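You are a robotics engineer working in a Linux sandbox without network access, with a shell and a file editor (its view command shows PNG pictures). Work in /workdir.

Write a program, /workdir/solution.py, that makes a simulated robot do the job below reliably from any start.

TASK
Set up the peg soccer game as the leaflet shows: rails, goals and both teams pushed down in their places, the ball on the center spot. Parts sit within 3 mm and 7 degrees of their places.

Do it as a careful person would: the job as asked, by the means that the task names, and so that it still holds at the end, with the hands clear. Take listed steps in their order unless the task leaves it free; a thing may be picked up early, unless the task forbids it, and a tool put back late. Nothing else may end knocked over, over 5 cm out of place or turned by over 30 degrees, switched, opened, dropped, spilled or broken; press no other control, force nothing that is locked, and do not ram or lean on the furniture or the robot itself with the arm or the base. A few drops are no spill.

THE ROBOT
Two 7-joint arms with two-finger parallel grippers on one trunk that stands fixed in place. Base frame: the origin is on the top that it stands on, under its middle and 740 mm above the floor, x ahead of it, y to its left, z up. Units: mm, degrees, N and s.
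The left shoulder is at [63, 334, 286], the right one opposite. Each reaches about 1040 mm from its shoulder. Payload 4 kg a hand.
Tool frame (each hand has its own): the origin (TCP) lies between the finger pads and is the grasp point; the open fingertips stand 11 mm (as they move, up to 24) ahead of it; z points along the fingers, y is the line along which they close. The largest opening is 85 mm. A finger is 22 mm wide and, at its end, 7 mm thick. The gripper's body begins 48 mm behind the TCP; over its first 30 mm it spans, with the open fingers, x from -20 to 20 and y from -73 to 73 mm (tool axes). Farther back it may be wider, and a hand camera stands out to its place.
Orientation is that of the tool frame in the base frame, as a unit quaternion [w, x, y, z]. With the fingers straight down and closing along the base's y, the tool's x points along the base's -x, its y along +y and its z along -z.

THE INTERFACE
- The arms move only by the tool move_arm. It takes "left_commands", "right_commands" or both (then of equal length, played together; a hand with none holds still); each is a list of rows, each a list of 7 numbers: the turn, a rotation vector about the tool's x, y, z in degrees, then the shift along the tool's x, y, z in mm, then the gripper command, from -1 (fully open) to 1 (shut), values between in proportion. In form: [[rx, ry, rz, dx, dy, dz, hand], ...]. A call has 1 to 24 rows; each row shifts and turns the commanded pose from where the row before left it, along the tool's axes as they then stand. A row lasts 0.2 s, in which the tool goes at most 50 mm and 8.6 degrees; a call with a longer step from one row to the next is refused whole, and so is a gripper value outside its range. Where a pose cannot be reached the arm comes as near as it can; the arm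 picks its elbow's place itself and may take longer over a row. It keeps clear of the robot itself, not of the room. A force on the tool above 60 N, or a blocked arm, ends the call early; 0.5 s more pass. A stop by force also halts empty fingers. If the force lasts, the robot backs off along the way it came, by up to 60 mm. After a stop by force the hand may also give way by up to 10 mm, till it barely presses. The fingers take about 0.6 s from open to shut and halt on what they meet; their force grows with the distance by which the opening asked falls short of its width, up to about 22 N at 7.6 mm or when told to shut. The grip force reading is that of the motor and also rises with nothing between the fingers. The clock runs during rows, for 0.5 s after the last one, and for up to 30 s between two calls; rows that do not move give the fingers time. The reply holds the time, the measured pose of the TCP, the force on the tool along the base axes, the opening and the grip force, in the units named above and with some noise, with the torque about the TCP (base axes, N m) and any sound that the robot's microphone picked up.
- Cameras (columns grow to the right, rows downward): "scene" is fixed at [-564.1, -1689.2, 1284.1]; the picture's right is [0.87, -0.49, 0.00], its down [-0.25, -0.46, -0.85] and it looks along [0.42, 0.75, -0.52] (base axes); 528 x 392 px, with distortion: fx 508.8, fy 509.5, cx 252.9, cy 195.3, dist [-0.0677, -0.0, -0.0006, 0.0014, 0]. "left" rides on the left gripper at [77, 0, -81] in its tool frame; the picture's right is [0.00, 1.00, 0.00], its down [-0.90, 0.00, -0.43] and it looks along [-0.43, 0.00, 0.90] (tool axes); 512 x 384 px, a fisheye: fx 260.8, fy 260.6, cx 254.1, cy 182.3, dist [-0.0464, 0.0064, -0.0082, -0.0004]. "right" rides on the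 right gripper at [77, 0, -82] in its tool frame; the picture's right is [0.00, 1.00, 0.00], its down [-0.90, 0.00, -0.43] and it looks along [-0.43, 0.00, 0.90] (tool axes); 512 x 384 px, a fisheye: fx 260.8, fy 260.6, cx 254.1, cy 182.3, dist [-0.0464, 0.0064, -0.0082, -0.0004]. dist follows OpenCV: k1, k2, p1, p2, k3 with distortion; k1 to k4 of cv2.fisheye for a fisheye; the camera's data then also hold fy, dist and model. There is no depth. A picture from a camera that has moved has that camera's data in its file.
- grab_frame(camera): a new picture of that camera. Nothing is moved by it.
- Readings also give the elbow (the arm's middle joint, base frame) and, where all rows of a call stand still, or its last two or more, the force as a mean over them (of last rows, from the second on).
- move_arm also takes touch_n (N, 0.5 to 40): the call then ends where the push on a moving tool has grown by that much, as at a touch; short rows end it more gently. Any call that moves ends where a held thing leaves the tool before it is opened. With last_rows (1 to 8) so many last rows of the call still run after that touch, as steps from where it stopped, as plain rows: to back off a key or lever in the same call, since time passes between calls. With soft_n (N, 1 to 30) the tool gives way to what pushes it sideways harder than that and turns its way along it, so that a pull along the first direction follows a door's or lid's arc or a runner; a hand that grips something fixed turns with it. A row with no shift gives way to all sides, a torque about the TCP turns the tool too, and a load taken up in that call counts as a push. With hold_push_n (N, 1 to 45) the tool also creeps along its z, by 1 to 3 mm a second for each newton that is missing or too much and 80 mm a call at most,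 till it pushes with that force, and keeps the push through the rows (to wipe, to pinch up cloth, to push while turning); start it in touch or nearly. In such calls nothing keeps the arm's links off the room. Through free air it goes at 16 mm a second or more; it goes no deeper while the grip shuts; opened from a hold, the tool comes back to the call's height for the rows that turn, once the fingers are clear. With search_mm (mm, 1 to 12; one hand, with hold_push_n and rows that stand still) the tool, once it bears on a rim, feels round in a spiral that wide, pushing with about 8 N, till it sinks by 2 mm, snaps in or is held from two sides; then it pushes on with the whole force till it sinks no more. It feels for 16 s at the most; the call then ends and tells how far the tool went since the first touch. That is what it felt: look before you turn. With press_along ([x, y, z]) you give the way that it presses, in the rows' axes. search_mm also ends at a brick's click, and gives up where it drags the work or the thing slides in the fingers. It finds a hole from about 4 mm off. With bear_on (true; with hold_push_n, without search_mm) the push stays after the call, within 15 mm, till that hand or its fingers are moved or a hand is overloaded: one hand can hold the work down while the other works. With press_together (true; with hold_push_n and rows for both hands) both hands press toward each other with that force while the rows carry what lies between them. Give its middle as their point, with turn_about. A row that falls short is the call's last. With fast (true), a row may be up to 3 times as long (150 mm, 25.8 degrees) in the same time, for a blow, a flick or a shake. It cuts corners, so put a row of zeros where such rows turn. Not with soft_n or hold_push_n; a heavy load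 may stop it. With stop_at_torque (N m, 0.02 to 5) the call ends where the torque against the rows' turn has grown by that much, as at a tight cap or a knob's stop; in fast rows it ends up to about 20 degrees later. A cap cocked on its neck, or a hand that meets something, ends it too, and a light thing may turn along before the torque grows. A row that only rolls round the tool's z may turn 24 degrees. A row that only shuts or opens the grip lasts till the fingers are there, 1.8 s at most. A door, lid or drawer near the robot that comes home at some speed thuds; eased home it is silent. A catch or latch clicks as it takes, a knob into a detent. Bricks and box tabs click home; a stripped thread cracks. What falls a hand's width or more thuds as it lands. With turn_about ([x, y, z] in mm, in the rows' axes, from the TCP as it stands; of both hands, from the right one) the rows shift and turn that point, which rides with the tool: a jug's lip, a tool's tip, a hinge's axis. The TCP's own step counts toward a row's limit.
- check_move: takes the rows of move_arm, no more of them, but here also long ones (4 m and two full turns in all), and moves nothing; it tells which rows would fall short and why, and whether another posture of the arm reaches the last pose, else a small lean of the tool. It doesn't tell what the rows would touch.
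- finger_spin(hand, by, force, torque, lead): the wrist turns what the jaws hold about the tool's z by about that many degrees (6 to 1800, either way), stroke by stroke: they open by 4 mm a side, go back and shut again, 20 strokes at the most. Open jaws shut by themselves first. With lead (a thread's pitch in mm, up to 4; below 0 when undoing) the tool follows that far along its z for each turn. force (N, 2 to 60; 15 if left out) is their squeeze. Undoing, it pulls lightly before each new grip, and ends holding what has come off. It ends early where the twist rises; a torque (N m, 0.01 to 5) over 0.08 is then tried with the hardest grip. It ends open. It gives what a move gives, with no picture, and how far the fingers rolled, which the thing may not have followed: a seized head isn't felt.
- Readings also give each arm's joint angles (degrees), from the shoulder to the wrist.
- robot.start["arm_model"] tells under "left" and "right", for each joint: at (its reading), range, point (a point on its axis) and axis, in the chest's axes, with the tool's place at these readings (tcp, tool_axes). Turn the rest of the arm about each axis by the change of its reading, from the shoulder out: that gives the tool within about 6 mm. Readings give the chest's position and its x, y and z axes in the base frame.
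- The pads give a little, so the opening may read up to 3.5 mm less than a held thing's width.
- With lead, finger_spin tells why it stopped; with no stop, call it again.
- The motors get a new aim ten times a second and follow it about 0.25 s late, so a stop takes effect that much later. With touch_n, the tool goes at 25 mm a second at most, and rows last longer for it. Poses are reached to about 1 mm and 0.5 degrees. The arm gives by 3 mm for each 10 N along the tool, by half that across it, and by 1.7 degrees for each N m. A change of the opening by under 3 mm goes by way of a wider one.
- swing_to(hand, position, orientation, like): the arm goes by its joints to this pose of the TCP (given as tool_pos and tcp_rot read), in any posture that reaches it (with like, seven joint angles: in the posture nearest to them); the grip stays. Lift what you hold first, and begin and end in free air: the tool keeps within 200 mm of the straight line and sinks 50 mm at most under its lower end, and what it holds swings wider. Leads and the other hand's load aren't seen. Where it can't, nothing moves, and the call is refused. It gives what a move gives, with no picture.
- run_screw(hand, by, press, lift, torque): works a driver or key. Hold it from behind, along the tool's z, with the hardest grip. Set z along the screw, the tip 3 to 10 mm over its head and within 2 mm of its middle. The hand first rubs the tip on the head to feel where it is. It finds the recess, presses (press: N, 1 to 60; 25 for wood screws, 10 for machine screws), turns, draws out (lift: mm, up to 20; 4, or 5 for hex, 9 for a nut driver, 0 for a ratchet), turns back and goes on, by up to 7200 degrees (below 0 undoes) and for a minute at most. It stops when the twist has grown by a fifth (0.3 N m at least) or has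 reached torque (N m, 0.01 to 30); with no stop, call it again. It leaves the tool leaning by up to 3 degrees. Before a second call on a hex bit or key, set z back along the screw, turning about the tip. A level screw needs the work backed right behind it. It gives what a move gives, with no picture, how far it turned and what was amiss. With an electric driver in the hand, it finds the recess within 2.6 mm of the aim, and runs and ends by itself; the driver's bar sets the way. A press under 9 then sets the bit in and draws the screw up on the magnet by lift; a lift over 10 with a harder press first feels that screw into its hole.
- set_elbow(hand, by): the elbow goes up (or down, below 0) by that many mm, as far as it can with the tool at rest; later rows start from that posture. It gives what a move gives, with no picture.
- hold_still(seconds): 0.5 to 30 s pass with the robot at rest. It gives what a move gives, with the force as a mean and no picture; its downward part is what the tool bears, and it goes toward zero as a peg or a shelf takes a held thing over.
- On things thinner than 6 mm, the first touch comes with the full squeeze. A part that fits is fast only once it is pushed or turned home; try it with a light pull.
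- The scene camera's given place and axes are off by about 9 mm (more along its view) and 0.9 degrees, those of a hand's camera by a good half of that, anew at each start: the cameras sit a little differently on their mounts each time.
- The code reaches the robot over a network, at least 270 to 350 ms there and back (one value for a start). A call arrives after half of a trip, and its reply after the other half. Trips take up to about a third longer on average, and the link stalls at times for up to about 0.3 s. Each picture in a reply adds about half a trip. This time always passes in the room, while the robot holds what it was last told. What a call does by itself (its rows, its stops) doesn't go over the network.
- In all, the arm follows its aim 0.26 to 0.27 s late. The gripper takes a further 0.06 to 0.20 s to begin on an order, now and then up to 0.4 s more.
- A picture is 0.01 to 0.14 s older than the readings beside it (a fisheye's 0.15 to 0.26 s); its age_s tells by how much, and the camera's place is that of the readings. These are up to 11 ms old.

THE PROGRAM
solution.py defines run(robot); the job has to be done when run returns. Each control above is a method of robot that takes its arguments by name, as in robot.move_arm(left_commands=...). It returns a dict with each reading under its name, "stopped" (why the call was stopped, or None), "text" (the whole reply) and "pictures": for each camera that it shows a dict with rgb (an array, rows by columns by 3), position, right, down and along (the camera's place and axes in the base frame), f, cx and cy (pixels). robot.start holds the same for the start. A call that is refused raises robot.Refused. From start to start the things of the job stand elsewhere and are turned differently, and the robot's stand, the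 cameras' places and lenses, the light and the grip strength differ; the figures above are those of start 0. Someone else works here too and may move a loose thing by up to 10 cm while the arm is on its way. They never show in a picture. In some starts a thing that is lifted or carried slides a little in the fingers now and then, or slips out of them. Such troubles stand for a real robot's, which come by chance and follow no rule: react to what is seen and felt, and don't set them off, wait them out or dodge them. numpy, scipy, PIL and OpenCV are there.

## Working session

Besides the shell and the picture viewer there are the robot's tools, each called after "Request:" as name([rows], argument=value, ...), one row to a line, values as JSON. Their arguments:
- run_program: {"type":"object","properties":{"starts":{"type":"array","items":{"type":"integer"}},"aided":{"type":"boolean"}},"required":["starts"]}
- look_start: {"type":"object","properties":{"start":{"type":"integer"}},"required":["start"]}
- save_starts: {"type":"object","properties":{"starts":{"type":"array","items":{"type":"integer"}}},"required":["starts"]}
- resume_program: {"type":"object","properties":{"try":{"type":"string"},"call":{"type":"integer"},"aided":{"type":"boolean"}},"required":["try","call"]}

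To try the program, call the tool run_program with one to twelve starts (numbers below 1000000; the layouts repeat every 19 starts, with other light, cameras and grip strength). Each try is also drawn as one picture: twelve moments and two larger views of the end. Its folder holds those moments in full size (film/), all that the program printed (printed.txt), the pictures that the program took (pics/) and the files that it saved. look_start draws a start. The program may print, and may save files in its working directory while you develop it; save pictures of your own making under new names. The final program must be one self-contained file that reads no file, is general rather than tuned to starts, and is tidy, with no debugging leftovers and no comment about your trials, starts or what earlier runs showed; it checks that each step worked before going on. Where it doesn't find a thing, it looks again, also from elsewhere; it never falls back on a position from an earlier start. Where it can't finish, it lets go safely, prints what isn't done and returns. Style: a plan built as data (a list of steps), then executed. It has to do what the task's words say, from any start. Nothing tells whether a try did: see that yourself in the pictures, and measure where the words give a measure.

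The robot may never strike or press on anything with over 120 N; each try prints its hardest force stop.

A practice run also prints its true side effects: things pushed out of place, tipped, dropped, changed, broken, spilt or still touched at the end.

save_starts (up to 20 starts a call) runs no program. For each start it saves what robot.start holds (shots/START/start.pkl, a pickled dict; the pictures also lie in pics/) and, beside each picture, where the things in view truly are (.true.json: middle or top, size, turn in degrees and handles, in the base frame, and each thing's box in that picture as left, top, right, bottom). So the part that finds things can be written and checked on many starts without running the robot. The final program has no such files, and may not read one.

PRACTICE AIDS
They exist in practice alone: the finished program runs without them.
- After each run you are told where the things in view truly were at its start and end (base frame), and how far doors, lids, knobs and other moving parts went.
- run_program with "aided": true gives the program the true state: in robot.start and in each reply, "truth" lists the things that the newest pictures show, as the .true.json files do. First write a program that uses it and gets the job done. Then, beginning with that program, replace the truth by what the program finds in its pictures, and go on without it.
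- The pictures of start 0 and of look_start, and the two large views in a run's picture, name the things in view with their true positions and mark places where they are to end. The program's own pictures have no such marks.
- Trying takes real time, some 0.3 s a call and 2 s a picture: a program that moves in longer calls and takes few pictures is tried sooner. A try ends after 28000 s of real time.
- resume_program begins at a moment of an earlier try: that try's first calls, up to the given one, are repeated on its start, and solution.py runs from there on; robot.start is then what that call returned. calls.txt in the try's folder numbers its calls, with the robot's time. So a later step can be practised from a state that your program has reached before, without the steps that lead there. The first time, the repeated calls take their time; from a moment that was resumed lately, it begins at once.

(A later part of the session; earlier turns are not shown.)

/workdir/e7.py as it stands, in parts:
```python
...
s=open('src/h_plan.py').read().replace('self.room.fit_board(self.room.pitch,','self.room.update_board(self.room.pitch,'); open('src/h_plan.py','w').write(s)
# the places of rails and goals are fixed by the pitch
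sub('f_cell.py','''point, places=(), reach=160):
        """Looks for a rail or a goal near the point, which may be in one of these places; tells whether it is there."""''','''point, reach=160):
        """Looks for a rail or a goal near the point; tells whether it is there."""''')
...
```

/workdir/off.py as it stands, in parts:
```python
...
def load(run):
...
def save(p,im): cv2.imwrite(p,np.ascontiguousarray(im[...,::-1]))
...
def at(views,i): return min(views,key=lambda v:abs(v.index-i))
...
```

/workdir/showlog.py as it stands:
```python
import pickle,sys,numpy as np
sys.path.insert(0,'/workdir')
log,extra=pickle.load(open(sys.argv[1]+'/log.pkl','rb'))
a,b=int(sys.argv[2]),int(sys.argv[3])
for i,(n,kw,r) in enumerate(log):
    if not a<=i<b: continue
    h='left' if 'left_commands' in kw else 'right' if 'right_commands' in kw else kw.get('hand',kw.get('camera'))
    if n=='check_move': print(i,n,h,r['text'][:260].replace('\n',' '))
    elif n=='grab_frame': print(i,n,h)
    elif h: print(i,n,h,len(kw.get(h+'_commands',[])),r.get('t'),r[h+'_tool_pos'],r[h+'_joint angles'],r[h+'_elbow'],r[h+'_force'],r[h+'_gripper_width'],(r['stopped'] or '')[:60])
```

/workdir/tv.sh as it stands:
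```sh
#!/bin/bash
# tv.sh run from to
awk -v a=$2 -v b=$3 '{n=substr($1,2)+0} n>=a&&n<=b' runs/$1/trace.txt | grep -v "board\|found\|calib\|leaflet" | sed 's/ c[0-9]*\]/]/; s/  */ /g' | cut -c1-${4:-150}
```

Request:
run_program(starts=[211,213,215,217,221,224,226,218,227,220,225,209])

```text
start 211: the program ran to its end; ended at 1016 s after 545 calls; force stops 0; side effects: none; picture: runs/025_start211/film.png
truly, at the start (base frame, mm): long rail middle [291.0, 275.0, 27.0], turned -5.0 degrees; end rail middle [286.0, 207.0, 20.0], turned -5.0 degrees; white goal middle [290.0, -259.0, 40.0], turned -90.0 degrees; red peg player middle [360.0, -368.0, 27.0], turned 94.0 degrees; red peg player middle [433.0, -311.0, 27.0], turned -116.0 degrees; red peg player middle [196.0, 32.0, 27.0], turned 175.0 degrees; red peg player middle [456.0, -166.0, 20.0], turned -100.0 degrees; long rail middle [294.0, 309.0, 27.0], turned -5.0 degrees; end rail middle [289.0, 241.0, 20.0], turned -5.0 degrees; white goal middle [290.0, -211.0, 40.0], turned -90.0 degrees; blue peg player middle [146.0, -270.0, 27.0], turned -146.0 degrees; blue peg player middle [294.0, -330.0, 27.0], turned 28.0 degrees; blue peg player middle [506.0, -348.0, 27.0], turned -102.0 degrees; blue peg player middle [175.0, -231.0, 27.0], turned -62.0 degrees; white wooden ball middle [413.0, -239.0, 26.0], turned 63.0 degrees; peg soccer leaflet middle [584.0, 59.0, 133.0], turned -90.0 degrees
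truly, at the end (base frame, mm): long rail middle [450.0, -5.0, 29.0], turned -90.0 degrees; end rail middle [365.0, 130.0, 34.0], turned 0.0 degrees; white goal middle [365.0, -121.0, 42.0], turned -90.0 degrees; red peg player middle [365.0, -46.0, 34.0], turned 141.0 degrees; red peg player middle [412.0, 55.0, 34.0], turned -70.0 degrees; red peg player middle [365.0, 80.0, 34.0], turned 88.0 degrees; red peg player middle [317.0, 15.0, 34.0], turned -98.0 degrees; long rail middle [280.0, -5.0, 29.0], turned -90.0 degrees; end rail middle [365.0, -139.0, 34.0], turned 180.0 degrees; white goal middle [364.0, 110.0, 42.0], turned -90.0 degrees; blue peg player middle [365.0, 35.0, 34.0], turned 127.0 degrees; blue peg player middle [316.0, -65.0, 34.0], turned -6.0 degrees; blue peg player middle [413.0, -25.0, 34.0], turned -62.0 degrees; blue peg player middle [364.0, -90.0, 34.0], turned 14.0 degrees; white wooden ball middle [365.0, -5.0, 27.0], turned 85.0 degrees; red end cap middle [255.0, 575.0, 7.0], turned 90.0 degrees
The game is set up.

start 213: the program ran to its end; ended at 968 s after 477 calls; force stops 0; side effects: none; picture: runs/025_start213/film.png
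truly, at the start (base frame, mm): long rail middle [315.0, 273.0, 27.0], turned 5.0 degrees; end rail middle [322.0, 206.0, 20.0], turned 5.0 degrees; white goal middle [290.0, -259.0, 40.0], turned -90.0 degrees; red peg player middle [244.0, -324.0, 27.0], turned 3.0 degrees; red peg player middle [284.0, -312.0, 27.0], turned -112.0 degrees; red peg player middle [621.0, -282.0, 27.0], turned -56.0 degrees; red peg player middle [179.0, -127.0, 27.0], turned 77.0 degrees; long rail middle [312.0, 307.0, 27.0], turned 5.0 degrees; end rail middle [319.0, 240.0, 20.0], turned 5.0 degrees; white goal middle [290.0, -211.0, 40.0], turned -90.0 degrees; blue peg player middle [364.0, -259.0, 32.0], turned 62.0 degrees; blue peg player middle [340.0, -357.0, 27.0], turned 67.0 degrees; blue peg player middle [106.0, -140.0, 27.0], turned 11.0 degrees; blue peg player middle [103.0, -186.0, 27.0], turned -57.0 degrees; white wooden ball middle [185.0, -300.0, 10.0], turned -135.0 degrees; soccer pitch middle [365.0, -5.0, 9.0], turned -90.0 degrees
truly, at the end (base frame, mm): long rail middle [450.0, -5.0, 29.0], turned -90.0 degrees; end rail middle [365.0, 130.0, 34.0], turned 0.0 degrees; white goal middle [365.0, -120.0, 42.0], turned -90.0 degrees; red peg player middle [365.0, -45.0, 34.0], turned 21.0 degrees; red peg player middle [317.0, 15.0, 34.0], turned -109.0 degrees; red peg player middle [413.0, 55.0, 34.0], turned -37.0 degrees; red peg player middle [365.0, 79.0, 34.0], turned -165.0 degrees; long rail middle [280.0, -5.0, 29.0], turned -90.0 degrees; end rail middle [365.0, -140.0, 34.0], turned -180.0 degrees; white goal middle [365.0, 110.0, 42.0], turned -90.0 degrees; blue peg player middle [365.0, -90.0, 34.0], turned 19.0 degrees; blue peg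 player middle [413.0, -25.0, 34.0], turned 111.0 degrees; blue peg player middle [317.0, -65.0, 34.0], turned 83.0 degrees; blue peg player middle [365.0, 35.0, 34.0], turned -31.0 degrees; white wooden ball middle [365.0, -5.0, 27.0], turned -96.0 degrees; marble run base middle [365.0, 645.0, 123.0], turned -90.0 degrees
The game is set up.

start 215: the program ran to its end; ended at 1033 s after 498 calls; force stops 0; side effects: none; picture: runs/025_start215/film.png
truly, at the start (base frame, mm): long rail middle [385.0, 288.0, 27.0], turned 4.0 degrees; end rail middle [390.0, 220.0, 20.0], turned 4.0 degrees; white goal middle [290.0, -259.0, 40.0], turned -90.0 degrees; red peg player middle [499.0, 66.0, 27.0], turned 97.0 degrees; red peg player middle [223.0, -28.0, 27.0], turned 155.0 degrees; red peg player middle [237.0, -328.0, 27.0], turned -109.0 degrees; red peg player middle [444.0, -345.0, 27.0], turned 154.0 degrees; long rail middle [382.0, 321.0, 27.0], turned 4.0 degrees; end rail middle [387.0, 254.0, 20.0], turned 4.0 degrees; white goal middle [290.0, -211.0, 40.0], turned -90.0 degrees; blue peg player middle [449.0, -166.0, 19.0], turned -156.0 degrees; blue peg player middle [291.0, -321.0, 27.0], turned -80.0 degrees; blue peg player middle [184.0, -128.0, 27.0], turned 7.0 degrees; blue peg player middle [435.0, -385.0, 27.0], turned 174.0 degrees; white wooden ball middle [494.0, -176.0, 10.0], turned 174.0 degrees; peg soccer leaflet middle [629.0, -5.0, 133.0], turned -90.0 degrees
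truly, at the end (base frame, mm): long rail middle [450.0, -4.0, 29.0], turned 90.0 degrees; end rail middle [365.0, 130.0, 34.0], turned 0.0 degrees; white goal middle [365.0, -120.0, 42.0], turned -90.0 degrees; red peg player middle [365.0, 81.0, 34.0], turned 161.0 degrees; red peg player middle [317.0, 15.0, 34.0], turned 152.0 degrees; red peg player middle [365.0, -45.0, 34.0], turned -81.0 degrees; red peg player middle [413.0, 55.0, 34.0], turned -137.0 degrees; long rail middle [280.0, -4.0, 29.0], turned -90.0 degrees; end rail middle [364.0, -139.0, 34.0], turned 0.0 degrees; white goal middle [365.0, 110.0, 42.0], turned -90.0 degrees; blue peg player middle [413.0, -25.0, 34.0], turned -138.0 degrees; blue peg player middle [317.0, -65.0, 34.0], turned -26.0 degrees; blue peg player middle [365.0, -90.0, 34.0], turned -25.0 degrees; blue peg player middle [365.0, 36.0, 34.0], turned -132.0 degrees; white wooden ball middle [365.0, -5.0, 27.0], turned -154.0 degrees; catch cup middle [255.0, 645.0, 9.0], turned -90.0 degrees
The game is set up.

start 217: the program ran to its end; ended at 1092 s after 530 calls; force stops 0; side effects: none; picture: runs/025_start217/film.png
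truly, at the start (base frame, mm): long rail middle [349.0, 248.0, 27.0], turned -1.0 degrees; end rail middle [348.0, 180.0, 20.0], turned -1.0 degrees; white goal middle [290.0, -259.0, 40.0], turned -90.0 degrees; red peg player middle [203.0, -362.0, 27.0], turned -130.0 degrees; red peg player middle [377.0, -180.0, 27.0], turned 71.0 degrees; red peg player middle [553.0, -314.0, 27.0], turned 17.0 degrees; long rail middle [350.0, 282.0, 27.0], turned -1.0 degrees; end rail middle [349.0, 214.0, 20.0], turned -1.0 degrees; white goal middle [290.0, -211.0, 40.0], turned -90.0 degrees; blue peg player middle [276.0, -343.0, 27.0], turned -56.0 degrees; blue peg player middle [445.0, -181.0, 27.0], turned -105.0 degrees; blue peg player middle [344.0, -366.0, 27.0], turned 81.0 degrees; white wooden ball middle [377.0, -295.0, 10.0], turned 94.0 degrees; peg soccer leaflet middle [629.0, -5.0, 133.0], turned -90.0 degrees; soccer pitch middle [365.0, -5.0, 9.0], turned -90.0 degrees; rail stand middle [349.0, 231.0, 8.0], turned -91.0 degrees
truly, at the end (base frame, mm): long rail middle [450.0, -5.0, 29.0], turned -90.0 degrees; end rail middle [365.0, 129.0, 34.0], turned 0.0 degrees; white goal middle [365.0, -121.0, 42.0], turned -90.0 degrees; red peg player middle [365.0, -46.0, 34.0], turned -101.0 degrees; red peg player middle [317.0, 14.0, 34.0], turned -18.0 degrees; red peg player middle [365.0, 80.0, 34.0], turned -132.0 degrees; red peg player middle [412.0, 54.0, 34.0], turned 59.0 degrees; long rail middle [280.0, -5.0, 29.0], turned 90.0 degrees; end rail middle [364.0, -140.0, 34.0], turned 180.0 degrees; white goal middle [365.0, 109.0, 42.0], turned -90.0 degrees; blue peg player middle [412.0, -26.0, 34.0], turned -26.0 degrees; blue peg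 player middle [365.0, -91.0, 34.0], turned -94.0 degrees; blue peg player middle [317.0, -66.0, 34.0], turned -115.0 degrees; blue peg player middle [365.0, 34.0, 34.0], turned 131.0 degrees; white wooden ball middle [365.0, -6.0, 27.0], turned 135.0 degrees; catch cup middle [255.0, 645.0, 9.0], turned -90.0 degrees
The game is set up.

start 221: the program ran to its end; ended at 952 s after 478 calls; force stops 0; side effects: none; picture: runs/025_start221/film.png
truly, at the start (base frame, mm): long rail middle [276.0, 231.0, 27.0], turned 1.0 degrees; end rail middle [277.0, 163.0, 20.0], turned 1.0 degrees; white goal middle [290.0, -309.0, 40.0], turned -90.0 degrees; red peg player middle [357.0, -375.0, 9.0], turned 177.0 degrees; red peg player middle [155.0, -264.0, 27.0], turned -137.0 degrees; red peg player middle [502.0, -106.0, 27.0], turned -32.0 degrees; red peg player middle [466.0, -389.0, 27.0], turned 145.0 degrees; long rail middle [276.0, 265.0, 27.0], turned 1.0 degrees; end rail middle [277.0, 197.0, 20.0], turned 1.0 degrees; white goal middle [290.0, -261.0, 40.0], turned -90.0 degrees; blue peg player middle [498.0, -162.0, 27.0], turned -157.0 degrees; blue peg player middle [95.0, -90.0, 27.0], turned 149.0 degrees; blue peg player middle [187.0, -347.0, 27.0], turned -38.0 degrees; blue peg player middle [210.0, -49.0, 27.0], turned -34.0 degrees; white wooden ball middle [178.0, -217.0, 10.0], turned -110.0 degrees; peg soccer leaflet middle [629.0, -55.0, 133.0], turned -90.0 degrees
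truly, at the end (base frame, mm): long rail middle [450.0, -54.0, 29.0], turned 90.0 degrees; end rail middle [365.0, 80.0, 34.0], turned 0.0 degrees; white goal middle [365.0, -170.0, 42.0], turned -90.0 degrees; red peg player middle [413.0, 5.0, 34.0], turned 13.0 degrees; red peg player middle [317.0, -35.0, 34.0], turned -160.0 degrees; red peg player middle [365.0, 30.0, 34.0], turned 52.0 degrees; red peg player middle [365.0, -95.0, 34.0], turned -170.0 degrees; long rail middle [280.0, -54.0, 29.0], turned -90.0 degrees; end rail middle [364.0, -189.0, 34.0], turned -180.0 degrees; white goal middle [365.0, 60.0, 42.0], turned -90.0 degrees; blue peg player middle [365.0, -140.0, 34.0], turned 125.0 degrees; blue peg player middle [413.0, -74.0, 34.0], turned -174.0 degrees; blue peg player middle [365.0, -15.0, 34.0], turned -17.0 degrees; blue peg player middle [317.0, -115.0, 34.0], turned -13.0 degrees; white wooden ball middle [365.0, -55.0, 27.0], turned -83.0 degrees; catch cup middle [255.0, 595.0, 9.0], turned -90.0 degrees
The game is set up.

start 224: the program ran to its end; ended at 1070 s after 510 calls; force stops 0; side effects: none; picture: runs/025_start224/film.png
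truly, at the start (base frame, mm): long rail middle [386.0, 270.0, 27.0], turned 3.0 degrees; end rail middle [389.0, 202.0, 20.0], turned 3.0 degrees; white goal middle [267.0, -265.0, 40.0], turned -87.0 degrees; red peg player middle [617.0, -262.0, 27.0], turned -180.0 degrees; red peg player middle [426.0, -346.0, 27.0], turned -47.0 degrees; red peg player middle [234.0, -374.0, 27.0], turned -36.0 degrees; red peg player middle [133.0, -178.0, 27.0], turned 96.0 degrees; long rail middle [384.0, 304.0, 27.0], turned 3.0 degrees; end rail middle [387.0, 236.0, 20.0], turned 3.0 degrees; white goal middle [265.0, -217.0, 40.0], turned -87.0 degrees; blue peg player middle [212.0, -66.0, 27.0], turned 163.0 degrees; blue peg player middle [100.0, -44.0, 27.0], turned -162.0 degrees; blue peg player middle [206.0, 37.0, 27.0], turned 75.0 degrees; blue peg player middle [147.0, 83.0, 27.0], turned 97.0 degrees; white wooden ball middle [502.0, -17.0, 10.0], turned -64.0 degrees; peg soccer leaflet middle [629.0, -5.0, 133.0], turned -90.0 degrees
truly, at the end (base frame, mm): long rail middle [450.0, -4.0, 29.0], turned 90.0 degrees; end rail middle [364.0, 130.0, 34.0], turned 0.0 degrees; white goal middle [365.0, -120.0, 42.0], turned -90.0 degrees; red peg player middle [413.0, 55.0, 34.0], turned -93.0 degrees; red peg player middle [317.0, 15.0, 34.0], turned 9.0 degrees; red peg player middle [365.0, -45.0, 34.0], turned -13.0 degrees; red peg player middle [365.0, 80.0, 34.0], turned -144.0 degrees; long rail middle [280.0, -4.0, 29.0], turned -90.0 degrees; end rail middle [365.0, -139.0, 34.0], turned 0.0 degrees; white goal middle [365.0, 110.0, 42.0], turned -90.0 degrees; blue peg player middle [365.0, -90.0, 34.0], turned 143.0 degrees; blue peg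 player middle [365.0, 35.0, 34.0], turned 163.0 degrees; blue peg player middle [317.0, -65.0, 34.0], turned 120.0 degrees; blue peg player middle [413.0, -25.0, 34.0], turned 63.0 degrees; white wooden ball middle [365.0, -5.0, 27.0], turned -78.0 degrees; red end cap middle [255.0, 575.0, 7.0], turned 90.0 degrees
The game is set up.

start 226: the program ran to its end; ended at 1032 s after 537 calls; force stops 0; side effects: none; picture: runs/025_start226/film.png
truly, at the start (base frame, mm): long rail middle [377.0, 259.0, 27.0], turned 5.0 degrees; end rail middle [383.0, 191.0, 20.0], turned 5.0 degrees; white goal middle [290.0, -259.0, 40.0], turned -90.0 degrees; red peg player middle [319.0, -339.0, 27.0], turned 108.0 degrees; red peg player middle [73.0, -119.0, 27.0], turned -97.0 degrees; red peg player middle [99.0, -20.0, 27.0], turned 117.0 degrees; red peg player middle [148.0, -42.0, 27.0], turned 3.0 degrees; long rail middle [374.0, 293.0, 27.0], turned 5.0 degrees; end rail middle [380.0, 225.0, 20.0], turned 5.0 degrees; white goal middle [290.0, -211.0, 40.0], turned -90.0 degrees; blue peg player middle [493.0, 135.0, 27.0], turned -75.0 degrees; blue peg player middle [508.0, -309.0, 27.0], turned -13.0 degrees; blue peg player middle [102.0, -160.0, 27.0], turned -26.0 degrees; blue peg player middle [355.0, -335.0, 27.0], turned 0.0 degrees; white wooden ball middle [404.0, -293.0, 10.0], turned 115.0 degrees; peg soccer leaflet middle [629.0, -5.0, 133.0], turned -90.0 degrees
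truly, at the end (base frame, mm): long rail middle [450.0, -4.0, 29.0], turned 90.0 degrees; end rail middle [365.0, 131.0, 34.0], turned 0.0 degrees; white goal middle [366.0, -119.0, 42.0], turned -90.0 degrees; red peg player middle [365.0, -45.0, 34.0], turned 156.0 degrees; red peg player middle [413.0, 56.0, 34.0], turned -49.0 degrees; red peg player middle [317.0, 16.0, 34.0], turned 146.0 degrees; red peg player middle [365.0, 80.0, 34.0], turned 119.0 degrees; long rail middle [280.0, -4.0, 29.0], turned -90.0 degrees; end rail middle [365.0, -139.0, 34.0], turned 0.0 degrees; white goal middle [366.0, 111.0, 42.0], turned -90.0 degrees; blue peg player middle [414.0, -24.0, 34.0], turned -99.0 degrees; blue peg player middle [365.0, 36.0, 34.0], turned -129.0 degrees; blue peg player middle [317.0, -65.0, 34.0], turned -38.0 degrees; blue peg player middle [365.0, -90.0, 34.0], turned 98.0 degrees; white wooden ball middle [365.0, -4.0, 27.0], turned 143.0 degrees; catch cup middle [255.0, 645.0, 9.0], turned -90.0 degrees
The game is set up.

start 218: the program ran to its end; ended at 1746 s after 783 calls; force stops 0; side effects: none; picture: runs/025_start218/film.png
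truly, at the start (base frame, mm): long rail middle [284.0, -58.0, 27.0], turned 1.0 degrees; end rail middle [285.0, -126.0, 20.0], turned 1.0 degrees; white goal middle [240.0, -609.0, 40.0], turned -90.0 degrees; red peg player middle [281.0, -692.0, 27.0], turned 50.0 degrees; red peg player middle [241.0, -667.0, 27.0], turned -2.0 degrees; red peg player middle [167.0, -461.0, 27.0], turned 77.0 degrees; red peg player middle [449.0, -334.0, 27.0], turned -114.0 degrees; long rail middle [283.0, -24.0, 27.0], turned 1.0 degrees; end rail middle [284.0, -92.0, 20.0], turned 1.0 degrees; white goal middle [240.0, -561.0, 40.0], turned -90.0 degrees; blue peg player middle [549.0, -632.0, 27.0], turned 113.0 degrees; blue peg player middle [98.0, -574.0, 27.0], turned -167.0 degrees; blue peg player middle [56.0, -613.0, 27.0], turned -132.0 degrees; blue peg player middle [140.0, -523.0, 27.0], turned -72.0 degrees; white wooden ball middle [168.0, -405.0, 10.0], turned -165.0 degrees; long spacer middle [420.0, 39.0, 40.0], turned -90.0 degrees
truly, at the end (base frame, mm): long rail middle [401.0, -355.0, 29.0], turned 90.0 degrees; end rail middle [316.0, -220.0, 34.0], turned 0.0 degrees; white goal middle [316.0, -470.0, 42.0], turned -90.0 degrees; red peg player middle [315.0, -394.0, 34.0], turned 96.0 degrees; red peg player middle [363.0, -295.0, 34.0], turned 69.0 degrees; red peg player middle [267.0, -335.0, 34.0], turned 73.0 degrees; red peg player middle [315.0, -269.0, 34.0], turned -46.0 degrees; long rail middle [230.0, -355.0, 29.0], turned -90.0 degrees; end rail middle [316.0, -490.0, 34.0], turned 0.0 degrees; white goal middle [315.0, -239.0, 42.0], turned -90.0 degrees; blue peg player middle [363.0, -375.0, 34.0], turned 134.0 degrees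; blue peg player middle [267.0, -414.0, 34.0], turned -111.0 degrees; blue peg player middle [315.0, -314.0, 34.0], turned -47.0 degrees; blue peg player middle [315.0, -440.0, 34.0], turned 97.0 degrees; white wooden ball middle [315.0, -355.0, 27.0], turned 52.0 degrees; marble chute middle [315.0, 583.0, 34.0], turned -180.0 degrees
The game is set up.

start 227: the program ran to its end; ended at 1080 s after 522 calls; force stops 0; side effects: none; picture: runs/025_start227/film.png
truly, at the start (base frame, mm): long rail middle [273.0, 261.0, 27.0], turned -5.0 degrees; end rail middle [267.0, 193.0, 20.0], turned -5.0 degrees; white goal middle [240.0, -259.0, 40.0], turned -90.0 degrees; red peg player middle [463.0, -328.0, 27.0], turned -54.0 degrees; red peg player middle [447.0, 66.0, 27.0], turned -19.0 degrees; red peg player middle [288.0, -371.0, 27.0], turned 47.0 degrees; red peg player middle [56.0, -205.0, 27.0], turned -144.0 degrees; long rail middle [276.0, 295.0, 27.0], turned -5.0 degrees; end rail middle [270.0, 227.0, 20.0], turned -5.0 degrees; white goal middle [240.0, -211.0, 40.0], turned -90.0 degrees; blue peg player middle [411.0, -345.0, 27.0], turned -2.0 degrees; blue peg player middle [112.0, -199.0, 27.0], turned 67.0 degrees; blue peg player middle [107.0, -239.0, 27.0], turned 117.0 degrees; blue peg player middle [89.0, -24.0, 27.0], turned -25.0 degrees; white wooden ball middle [113.0, -151.0, 10.0], turned 50.0 degrees; soccer pitch middle [315.0, -5.0, 9.0], turned -90.0 degrees
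truly, at the end (base frame, mm): long rail middle [400.0, -5.0, 29.0], turned 90.0 degrees; end rail middle [314.0, 130.0, 34.0], turned 0.0 degrees; white goal middle [315.0, -120.0, 42.0], turned -90.0 degrees; red peg player middle [363.0, 55.0, 34.0], turned 7.0 degrees; red peg player middle [315.0, 80.0, 34.0], turned -23.0 degrees; red peg player middle [315.0, -45.0, 34.0], turned 101.0 degrees; red peg player middle [267.0, 15.0, 34.0], turned -110.0 degrees; long rail middle [230.0, -5.0, 29.0], turned 90.0 degrees; end rail middle [315.0, -139.0, 34.0], turned 0.0 degrees; white goal middle [315.0, 110.0, 42.0], turned -90.0 degrees; blue peg player middle [363.0, -25.0, 34.0], turned 47.0 degrees; blue peg player middle [315.0, -90.0, 34.0], turned 51.0 degrees; blue peg player middle [315.0, 35.0, 34.0], turned -155.0 degrees; blue peg player middle [267.0, -65.0, 34.0], turned -31.0 degrees; white wooden ball middle [315.0, -5.0, 27.0], turned 74.0 degrees; marble run base middle [315.0, 645.0, 123.0], turned -90.0 degrees
The game is set up.

start 220: the program ran to its end; ended at 925 s after 468 calls; force stops 0; side effects: none; picture: runs/025_start220/film.png
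truly, at the start (base frame, mm): long rail middle [390.0, 245.0, 27.0], turned 1.0 degrees; end rail middle [391.0, 177.0, 20.0], turned 1.0 degrees; white goal middle [290.0, -309.0, 40.0], turned -90.0 degrees; red peg player middle [494.0, -127.0, 27.0], turned 79.0 degrees; red peg player middle [403.0, -390.0, 27.0], turned 21.0 degrees; red peg player middle [506.0, -173.0, 27.0], turned 96.0 degrees; red peg player middle [567.0, -336.0, 27.0], turned 122.0 degrees; long rail middle [390.0, 279.0, 27.0], turned 1.0 degrees; end rail middle [391.0, 211.0, 20.0], turned 1.0 degrees; white goal middle [290.0, -261.0, 40.0], turned -90.0 degrees; blue peg player middle [561.0, -396.0, 27.0], turned 81.0 degrees; blue peg player middle [502.0, 22.0, 27.0], turned -41.0 degrees; blue peg player middle [205.0, -40.0, 27.0], turned -60.0 degrees; blue peg player middle [134.0, -285.0, 27.0], turned -97.0 degrees; white wooden ball middle [343.0, -372.0, 10.0], turned 116.0 degrees; team stand middle [365.0, -285.0, 8.0], turned -90.0 degrees
truly, at the end (base frame, mm): long rail middle [450.0, -55.0, 29.0], turned 90.0 degrees; end rail middle [365.0, 79.0, 34.0], turned 0.0 degrees; white goal middle [365.0, -171.0, 42.0], turned -90.0 degrees; red peg player middle [365.0, 30.0, 34.0], turned -173.0 degrees; red peg player middle [365.0, -96.0, 34.0], turned 71.0 degrees; red peg player middle [317.0, -36.0, 34.0], turned 121.0 degrees; red peg player middle [414.0, 4.0, 34.0], turned 166.0 degrees; long rail middle [280.0, -56.0, 29.0], turned -90.0 degrees; end rail middle [365.0, -190.0, 34.0], turned 0.0 degrees; white goal middle [365.0, 60.0, 42.0], turned -90.0 degrees; blue peg player middle [366.0, -15.0, 34.0], turned 100.0 degrees; blue peg player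 middle [317.0, -115.0, 34.0], turned -92.0 degrees; blue peg player middle [365.0, -141.0, 34.0], turned 10.0 degrees; blue peg player middle [413.0, -75.0, 34.0], turned -96.0 degrees; white wooden ball middle [365.0, -55.0, 27.0], turned 158.0 degrees; catch cup middle [255.0, 595.0, 9.0], turned -90.0 degrees
The game is set up.

start 225: the program ran to its end; ended at 1059 s after 508 calls; force stops 0; side effects: none; picture: runs/025_start225/film.png
truly, at the start (base frame, mm): long rail middle [309.0, 203.0, 27.0], turned 4.0 degrees; end rail middle [314.0, 135.0, 20.0], turned 4.0 degrees; white goal middle [290.0, -309.0, 40.0], turned -90.0 degrees; red peg player middle [204.0, -207.0, 27.0], turned 121.0 degrees; red peg player middle [410.0, -392.0, 27.0], turned 60.0 degrees; red peg player middle [117.0, -146.0, 27.0], turned -95.0 degrees; red peg player middle [568.0, -273.0, 27.0], turned 62.0 degrees; long rail middle [307.0, 237.0, 27.0], turned 4.0 degrees; end rail middle [311.0, 169.0, 20.0], turned 4.0 degrees; white goal middle [290.0, -261.0, 40.0], turned -90.0 degrees; blue peg player middle [309.0, -395.0, 27.0], turned -161.0 degrees; blue peg player middle [566.0, -344.0, 27.0], turned -60.0 degrees; blue peg player middle [105.0, -242.0, 27.0], turned -44.0 degrees; blue peg player middle [147.0, -294.0, 27.0], turned -146.0 degrees; white wooden ball middle [482.0, -340.0, 10.0], turned 156.0 degrees; peg soccer leaflet middle [597.0, 29.0, 133.0], turned -92.0 degrees
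truly, at the end (base frame, mm): long rail middle [450.0, -55.0, 29.0], turned 90.0 degrees; end rail middle [365.0, 80.0, 34.0], turned 0.0 degrees; white goal middle [365.0, -170.0, 42.0], turned -90.0 degrees; red peg player middle [365.0, 30.0, 34.0], turned -131.0 degrees; red peg player middle [366.0, -96.0, 34.0], turned 104.0 degrees; red peg player middle [318.0, -35.0, 34.0], turned -97.0 degrees; red peg player middle [413.0, 5.0, 34.0], turned 67.0 degrees; long rail middle [280.0, -55.0, 29.0], turned -90.0 degrees; end rail middle [365.0, -189.0, 34.0], turned 180.0 degrees; white goal middle [366.0, 60.0, 42.0], turned -90.0 degrees; blue peg player middle [365.0, -140.0, 34.0], turned -47.0 degrees; blue peg player middle [413.0, -75.0, 34.0], turned -61.0 degrees; blue peg player middle [366.0, -15.0, 34.0], turned 67.0 degrees; blue peg player middle [317.0, -115.0, 34.0], turned -130.0 degrees; white wooden ball middle [365.0, -55.0, 27.0], turned -173.0 degrees; marble run base middle [365.0, 595.0, 123.0], turned -90.0 degrees
The game is set up.

start 209: the program ran to its end; ended at 1078 s after 510 calls; force stops 0; side effects: none; picture: runs/025_start209/film.png
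truly, at the start (base frame, mm): long rail middle [326.0, 268.0, 27.0], turned -1.0 degrees; end rail middle [324.0, 200.0, 20.0], turned -1.0 degrees; white goal middle [290.0, -259.0, 40.0], turned -90.0 degrees; red peg player middle [334.0, -341.0, 27.0], turned -130.0 degrees; red peg player middle [586.0, -279.0, 27.0], turned 138.0 degrees; red peg player middle [122.0, -38.0, 27.0], turned -147.0 degrees; red peg player middle [223.0, -309.0, 27.0], turned -10.0 degrees; long rail middle [327.0, 302.0, 27.0], turned -1.0 degrees; end rail middle [325.0, 234.0, 20.0], turned -1.0 degrees; white goal middle [290.0, -211.0, 40.0], turned -90.0 degrees; blue peg player middle [168.0, 62.0, 27.0], turned 178.0 degrees; blue peg player middle [42.0, -157.0, 27.0], turned 93.0 degrees; blue peg player middle [220.0, -48.0, 27.0], turned -56.0 degrees; blue peg player middle [658.0, -281.0, 27.0], turned 82.0 degrees; white wooden ball middle [432.0, -306.0, 10.0], turned 159.0 degrees; peg soccer leaflet middle [629.0, -5.0, 133.0], turned -90.0 degrees
truly, at the end (base frame, mm): long rail middle [450.0, -4.0, 29.0], turned 90.0 degrees; end rail middle [365.0, 130.0, 34.0], turned 0.0 degrees; white goal middle [365.0, -120.0, 42.0], turned -90.0 degrees; red peg player middle [365.0, -45.0, 34.0], turned -90.0 degrees; red peg player middle [365.0, 80.0, 34.0], turned 141.0 degrees; red peg player middle [317.0, 15.0, 34.0], turned -24.0 degrees; long rail middle [280.0, -4.0, 29.0], turned -90.0 degrees; end rail middle [365.0, -139.0, 34.0], turned 180.0 degrees; white goal middle [364.0, 110.0, 42.0], turned -90.0 degrees; blue peg player middle [317.0, -65.0, 34.0], turned -159.0 degrees; blue peg player middle [365.0, 35.0, 34.0], turned 143.0 degrees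; blue peg player middle [365.0, -90.0, 34.0], turned 25.0 degrees; blue peg player middle [413.0, -25.0, 34.0], turned 169.0 degrees; white wooden ball middle [365.0, -5.0, 27.0], turned -177.0 degrees; catch cup middle [255.0, 645.0, 9.0], turned -90.0 degrees; red end cap middle [255.0, 575.0, 7.0], turned 90.0 degrees
The game is set up.
```

```bash
cd /workdir; for r in runs/025_*; do echo "== $r $(grep -c 'no way' $r/trace.txt) noway; $(tail -1 $r/trace.txt | cut -d']' -f1)"; grep "trouble\|STOP\|SOUND\|hand over\|look for\|finger on\|drag\|lowered" $r/trace.txt | cut -c1-150; done
```

```text
== runs/025_start209 0 noway; [507 t1061 c152
[491 t1035 c142] lowered 0.11 [-0.3  0.9  1.4]
== runs/025_start211 22 noway; [542 t999 c152
[118 t199 c72] lowered -0.98 [-0.1 -0.5  0.6]
[526 t974 c142] lowered 0.21 [ 0.  -1.3  0.5]
== runs/025_start213 5 noway; [474 t949 c116
[457 t921 c105] lowered 0.14 [-0.4 -1.2 -0.2]
== runs/025_start215 4 noway; [495 t1015 c137
[83 t204 c62] lowered -1.39 [-1.2  0.9  0.7]
[478 t986 c127] lowered 0.21 [-0.5  0.2  1.3]
== runs/025_start217 7 noway; [527 t1075 c130
[104 t250 c52] finger on right [-0.19  0.68 -0.8 ] [ 0.5 -1.   0.1]
[511 t1048 c120] lowered 0.57 [0.1 0.8 0.3]
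== runs/025_start218 98 noway; [781 t1738 c379
[465 t960 c120] finger on right [-0.19  0.82 -6.21] [-0.4  0.5  1. ]
[465 t960 c120] drag ball [-23.3    9.05   0.  ]
[466 t964 c120]   dragged [-0.2 -3.7 13.7]
[467 t966 c120] look for ball [ 144.65 -394.92   10.71]
[495 t1040 c154] finger on right [-0.04  0.   -7.41] [0.3 0.5 0.2]
[495 t1040 c154] drag ball [23.14 -9.45  0.  ]
[496 t1043 c154]   dragged [-3.3  0.4  1.3]
[497 t1045 c154] look for ball [ 178.55 -407.61   10.01]
[530 t1122 c188] finger on right [-0.5  -1.27 -7.72] [ 0.3 -0.1  0.5]
[530 t1122 c188] drag ball [-3.16 24.8   0.  ]
[531 t1125 c188]   dragged [ 2.3 -3.9 22.7]
[532 t1127 c188] look for ball [ 154.31 -374.18   10.22]
[559 t1198 c218] finger on right [-0.77 -0.69 -6.77] [ 1.  -0.1  0.8]
[559 t1198 c218] drag ball [  4.82 -24.53   0.  ]
[560 t1201 c218]   dragged [ 0.2 -0.8 -0.1]
[561 t1203 c218] look for ball [ 160.36 -407.19    9.86]
[589 t1282 c247] finger on left [ 0.76  0.56 -8.01] [0.7 1.1 1.1]
[589 t1282 c247] drag ball [-11.51  22.19   0.  ]
[590 t1286 c247]   dragged [ 0.   1.1 -0.8]
[591 t1288 c247] look for ball [ 144.4  -363.31    9.8 ]
[619 t1362 c267] finger on right [ 0.88  0.32 -6.8 ] [0.5 0.5 0.2]
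[619 t1362 c267] drag ball [ 13.96 -20.74   0.  ]
[620 t1365 c267]   dragged [ 0.1  0.5 -0.2]
[621 t1368 c267] look for ball [ 166.04 -401.32    9.79]
[651 t1437 c295] finger on right [-0.63 -0.04 -6.78] [ 1.1 -0.1  1. ]
[651 t1437 c295] drag ball [ 5.54 24.38  0.  ]
[652 t1440 c295]   dragged [ 2.5 -0.7  4.7]
[653 t1442 c295] look for ball [ 159.64 -358.84    9.68]
[683 t1512 c323] finger on right [ 1.28  1.19 -8.  ] [ 1.5 -0.3  2.3]
[683 t1512 c323] drag ball [23.23  9.24  0.  ]
[684 t1515 c323]   dragged [-0.9  0.2  0.3]
[685 t1517 c323] look for ball [ 177.58 -358.34    9.9 ]
[719 t1592 c356] finger on right [ 0.27 -0.56 -6.9 ] [-0.1 -0.1  1.7]
[719 t1592 c356] drag ball [13.46 21.07  0.  ]
[720 t1595 c356]   dragged [0.5 0.2 0.6]
[721 t1597 c356] look for ball [ 171.02 -345.57    9.79]
[752 t1672 c366] lowered -0.35 [ 1.  -0.4  0.2]
== runs/025_start220 0 noway; [465 t908 c116
[449 t882 c105] lowered -0.52 [-0.5  0.4  0.1]
== runs/025_start221 2 noway; [475 t933 c109
[457 t900 c98] lowered 0.76 [0.3 0.1 0.5]
== runs/025_start224 0 noway; [507 t1053 c149
[491 t1026 c139] lowered -0.31 [ 1.1 -0.3  0.6]
== runs/025_start225 10 noway; [505 t1039 c132
[484 t995 c121] lowered -0.23 [-0.3  0.   0. ]
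== runs/025_start226 9 noway; [534 t1014 c110
[517 t985 c100] lowered 0.37 [-0.5  0.   1. ]
== runs/025_start227 5 noway; [519 t1062 c129
[95 t219 c58] finger on right [-0.04  0.35 -0.7 ] [ 0.2  0.5 -0.5]
[249 t523 c73] finger on left [-0.97 -1.55 -0.7 ] [ 1.  -0.8  1.1]
[501 t1028 c119] lowered 0.59 [1.2 0.5 0.4]
```

View /workdir/runs/025_start209/film.png

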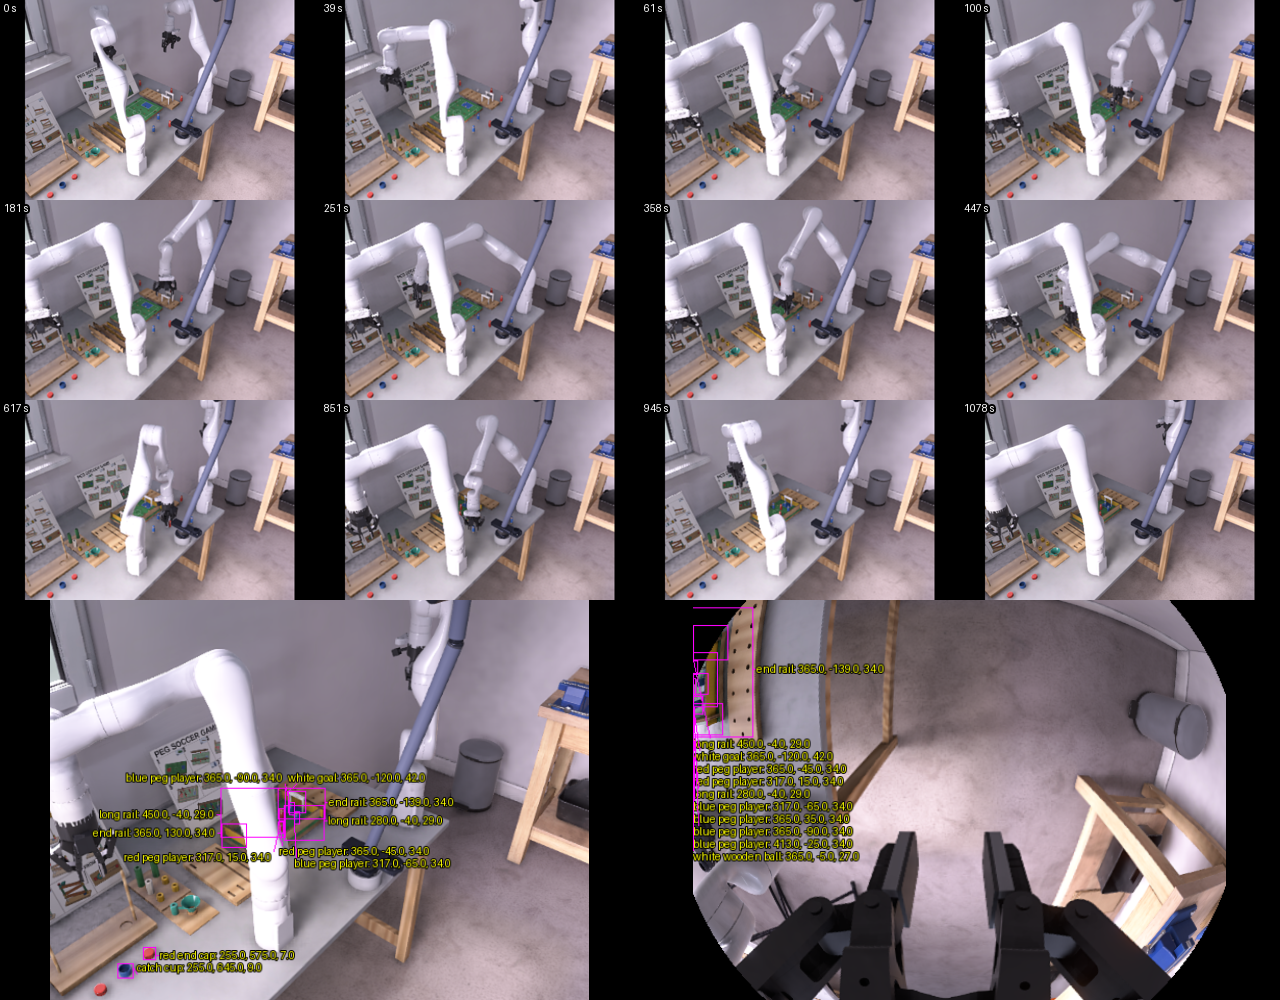

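```bash
cd /workdir; python3 - <<'X'
from off import *
views,extra,log=load('runs/025_start209')
a=np.hstack([v.raw for v in views[-3:]])
views,extra,log=load('runs/025_start218')
b=np.hstack([at(views,i).raw for i in (470,474,478)])
save('v/s.png',np.vstack([a,b]))
X
./tv.sh 025_start218 440 530 | grep -v "in place"; python3 showlog.py runs/025_start218 440 468 | cut -c1-330
```

```text
[440 t896] own view 1.00 21 0.77 [-0.68 -0.01 -0.28]
[442 t901] touch 5.90 [-0.26 0.46] -0.14 [ 0.15 -0.88 0.6 ] [-0.04 -0.04 0.03]
[443 t904] push -0.30 [-0.11 -0.7 0.4 ] [-0.01 -0.05 0. ]
[447 t909] === step ball on the center spot
[450 t917] no way left [ 168.36 -400.52 78.42] (-95.93 [-9.93 1.07])
[451 t917] no way left [ 174.02 -399.6 79.22] (36.07 [-11.76 16.2 ])
[452 t917] no way left [ 169.07 -400.68 78.42] (72.07 [-9.5 3.11])
[453 t917] no way left [ 169.73 -400.98 78.42] (-119.93 [-8.65 5.02])
[454 t917] no way left [ 174.02 -399.6 79.22] (-143.93 [-11.76 16.2 ])
[455 t917] no way left [ 168.36 -400.52 78.42] (-95.93 [-9.93 1.07])
[456 t917] no way left [ 169.07 -400.68 78.42] (72.07 [-9.5 3.11])
[457 t917] no way left [ 170.31 -401.41 78.42] (48.07 [-7.43 6.72])
[458 t917] no way left [ 169.73 -400.98 78.42] (-119.93 [-8.65 5.02])
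[459 t917] no way left [ 174.02 -399.6 79.22] (-143.93 [-11.76 16.2 ])
[465 t960] finger on right [-0.19 0.82 -6.21] [-0.4 0.5 1. ]
[465 t960] drag ball [-23.3 9.05 0. ]
[466 t964] dragged [-0.2 -3.7 13.7]
[467 t966] look for ball [ 144.65 -394.92 10.71]
[480 t997] no way left [ 160.44 -392.63 78.52] (48.04 [-14.86 13.41])
[481 t997] no way left [ 160.44 -392.63 78.52] (-131.96 [-14.86 13.41])
[482 t997] no way left [ 162.25 -395.15 78.52] (24.04 [-8.13 18.31])
[483 t997] no way left [ 162.25 -395.15 78.52] (-155.96 [-8.13 18.31])
[484 t997] no way left [ 160.44 -392.63 78.52] (48.04 [-14.86 13.41])
[485 t997] no way left [ 160.44 -392.63 78.52] (-131.96 [-14.86 13.41])
[486 t997] no way left [ 162.25 -395.15 78.52] (24.04 [-8.13 18.31])
[487 t997] no way left [ 162.25 -395.15 78.52] (-155.96 [-8.13 18.31])
[488 t997] no way left [ 160.28 -389.72 94.79] (60.00 [-17.32 10. ])
[489 t997] no way left [ 160.28 -389.72 94.79] (-120.00 [-17.32 10. ])
[495 t1040] finger on right [-0.04 0. -7.41] [0.3 0.5 0.2]
[495 t1040] drag ball [23.14 -9.45 0. ]
[496 t1043] dragged [-3.3 0.4 1.3]
[497 t1045] look for ball [ 178.55 -407.61 10.01]
[510 t1074] no way left [ 162.44 -393.39 78.73] (47.98 [-14.92 13.38])
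[511 t1074] no way left [ 161.18 -392.48 78.73] (-120.01 [-17.37 10. ])
[512 t1074] no way left [ 163.48 -394.54 78.73] (-144.02 [-11.81 16.18])
[513 t1074] no way left [ 164.27 -395.88 78.73] (23.98 [-8.19 18.27])
[514 t1074] no way left [ 159.77 -396.35 77.92] (47.99 [-7.49 6.69])
[515 t1074] no way left [ 159.77 -396.35 77.92] (-132.01 [-7.49 6.69])
[516 t1074] no way left [ 164.27 -395.88 78.73] (23.98 [-8.19 18.27])
[517 t1074] no way left [ 164.27 -395.88 78.73] (-156.02 [-8.19 18.27])
[518 t1074] no way left [ 156.98 -400.4 77.93] (71.99 [-9.57 3.08])
[519 t1074] no way left [ 156.98 -400.4 77.93] (-108.01 [-9.57 3.08])
[520 t1074] no way left [ 162.34 -390.54 95. ] (60.00 [-17.32 10. ])
[521 t1074] no way left [ 165.91 -394.1 95. ] (30.00 [-10. 17.32])
[524 t1074] no way left [ 166.5 -383.33 94.02] (-120.00 [-30.31 17.5 ])
[530 t1122] finger on right [-0.5 -1.27 -7.72] [ 0.3 -0.1 0.5]
[530 t1122] drag ball [-3.16 24.8 0. ]
440 grab_frame right
441 move_arm right 4 898.8 [317.6, -315.0, 63.0] [-32.1, 32.8, -38.3, 131.7, 25.8, 31.8, -62.4] [247.9, -456.2, 640.5] [0.0, 1.1, 0.6] 17.6 
442 move_arm right 14 901.4 [316.0, -315.0, 54.9] [-30.7, 33.8, -36.6, 132.4, 27.0, 29.9, -63.4] [254.7, -453.9, 637.0] [-0.4, -0.8, 0.6] 17.6 stopped in row 9 (right hand): the force on the tool changed
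443 move_arm right 9 904.2 [315.9, -314.8, 48.7] [-29.8, 34.9, -35.5, 132.3, 27.6, 29.2, -63.8] [261.7, -452.4, 634.2] [-0.5, -0.5, 0.4] 17.6 stopped in row 9 (right hand): the force on the tool changed
444 move_arm right 2 905.8 [315.9, -314.8, 48.7] [-29.8, 34.8, -35.4, 132.3, 27.6, 29.2, -63.8] [261.7, -452.4, 634.2] [0.0, 0.3, 0.0] 28.4 
445 move_arm right 4 907.5 [316.2, -313.8, 69.4] [-32.4, 31.9, -39.0, 131.3, 24.1, 33.2, -61.3] [241.2, -454.5, 644.1] [-0.1, -0.2, 0.1] 28.4 
446 move_arm right 5 909.4 [315.0, -313.6, 105.7] [-37.4, 26.7, -44.5, 129.1, 18.1, 40.4, -56.3] [203.7, -450.4, 662.2] [-0.1, -0.3, 0.8] 28.4 
447 grab_frame right
448 check_move right every row is in reach
449 move_arm right 14 917.4 [255.8, -642.4, 335.5] [-81.5, 10.0, -28.3, 91.5, 5.0, 79.8, -38.7] [65.2, -399.2, 701.9] [-0.9, -0.5, 0.2] 28.4 
450 check_move left every row is in reach
451 check_move left every row is in reach
452 check_move left every row is in reach
453 check_move left every row is in reach
454 check_move left every row is in reach
455 check_move left every row is in reach
456 check_move left every row is in reach
457 check_move left every row is in reach
458 check_move left every row is in reach
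459 check_move left every row is in reach
460 check_move right every row is in reach
461 move_arm right 16 950.2 [176.7, -421.0, 99.7] [-74.5, 35.4, -33.1, 128.9, 9.3, 55.0, -26.5] [118.6, -563.6, 629.5] [0.4, -0.6, -0.1] 28.4 
462 move_arm right 4 951.9 [176.9, -419.4, 93.7] [-73.9, 36.3, -32.6, 129.3, 9.7, 53.6, -27.0] [122.6, -567.8, 625.4] [-0.4, 0.6, -0.6] 28.4 
463 move_arm right 2 953.4 [176.9, -419.5, 93.7] [-73.9, 36.3, -32.6, 129.3, 9.7, 53.6, -27.0] [122.6, -567.8, 625.4] [0.2, 0.2, 0.5] 0.1 
464 move_arm right 7 955.7 [178.1, -420.5, 61.3] [-71.4, 41.6, -29.4, 129.9, 12.4, 47.8, -28.4] [144.3, -595.1, 600.5] [0.0, 0.1, -0.6] 0.1 
465 move_arm right 21 960.5 [176.8, -418.8, 40.3] [-69.8, 44.8, -27.2, 130.6, 14.1, 43.7, -29.2] [154.0, -605.7, 588.0] [-0.4, 0.5, 1.0] 0.1 stopped in row 20 (right hand): the force on the tool change
466 move_arm right 10 963.5 [151.0, -408.8, 43.5] [-71.6, 43.3, -26.1, 135.1, 15.4, 40.8, -28.0] [142.1, -603.4, 592.9] [-0.2, -3.7, 13.7] 0.1 
467 move_arm right 6 965.6 [149.8, -406.7, 87.4] [-74.8, 35.3, -30.0, 134.4, 10.4, 49.2, -24.7] [120.1, -565.5, 630.4] [-0.4, -0.5, 0.1] 0.1 
```

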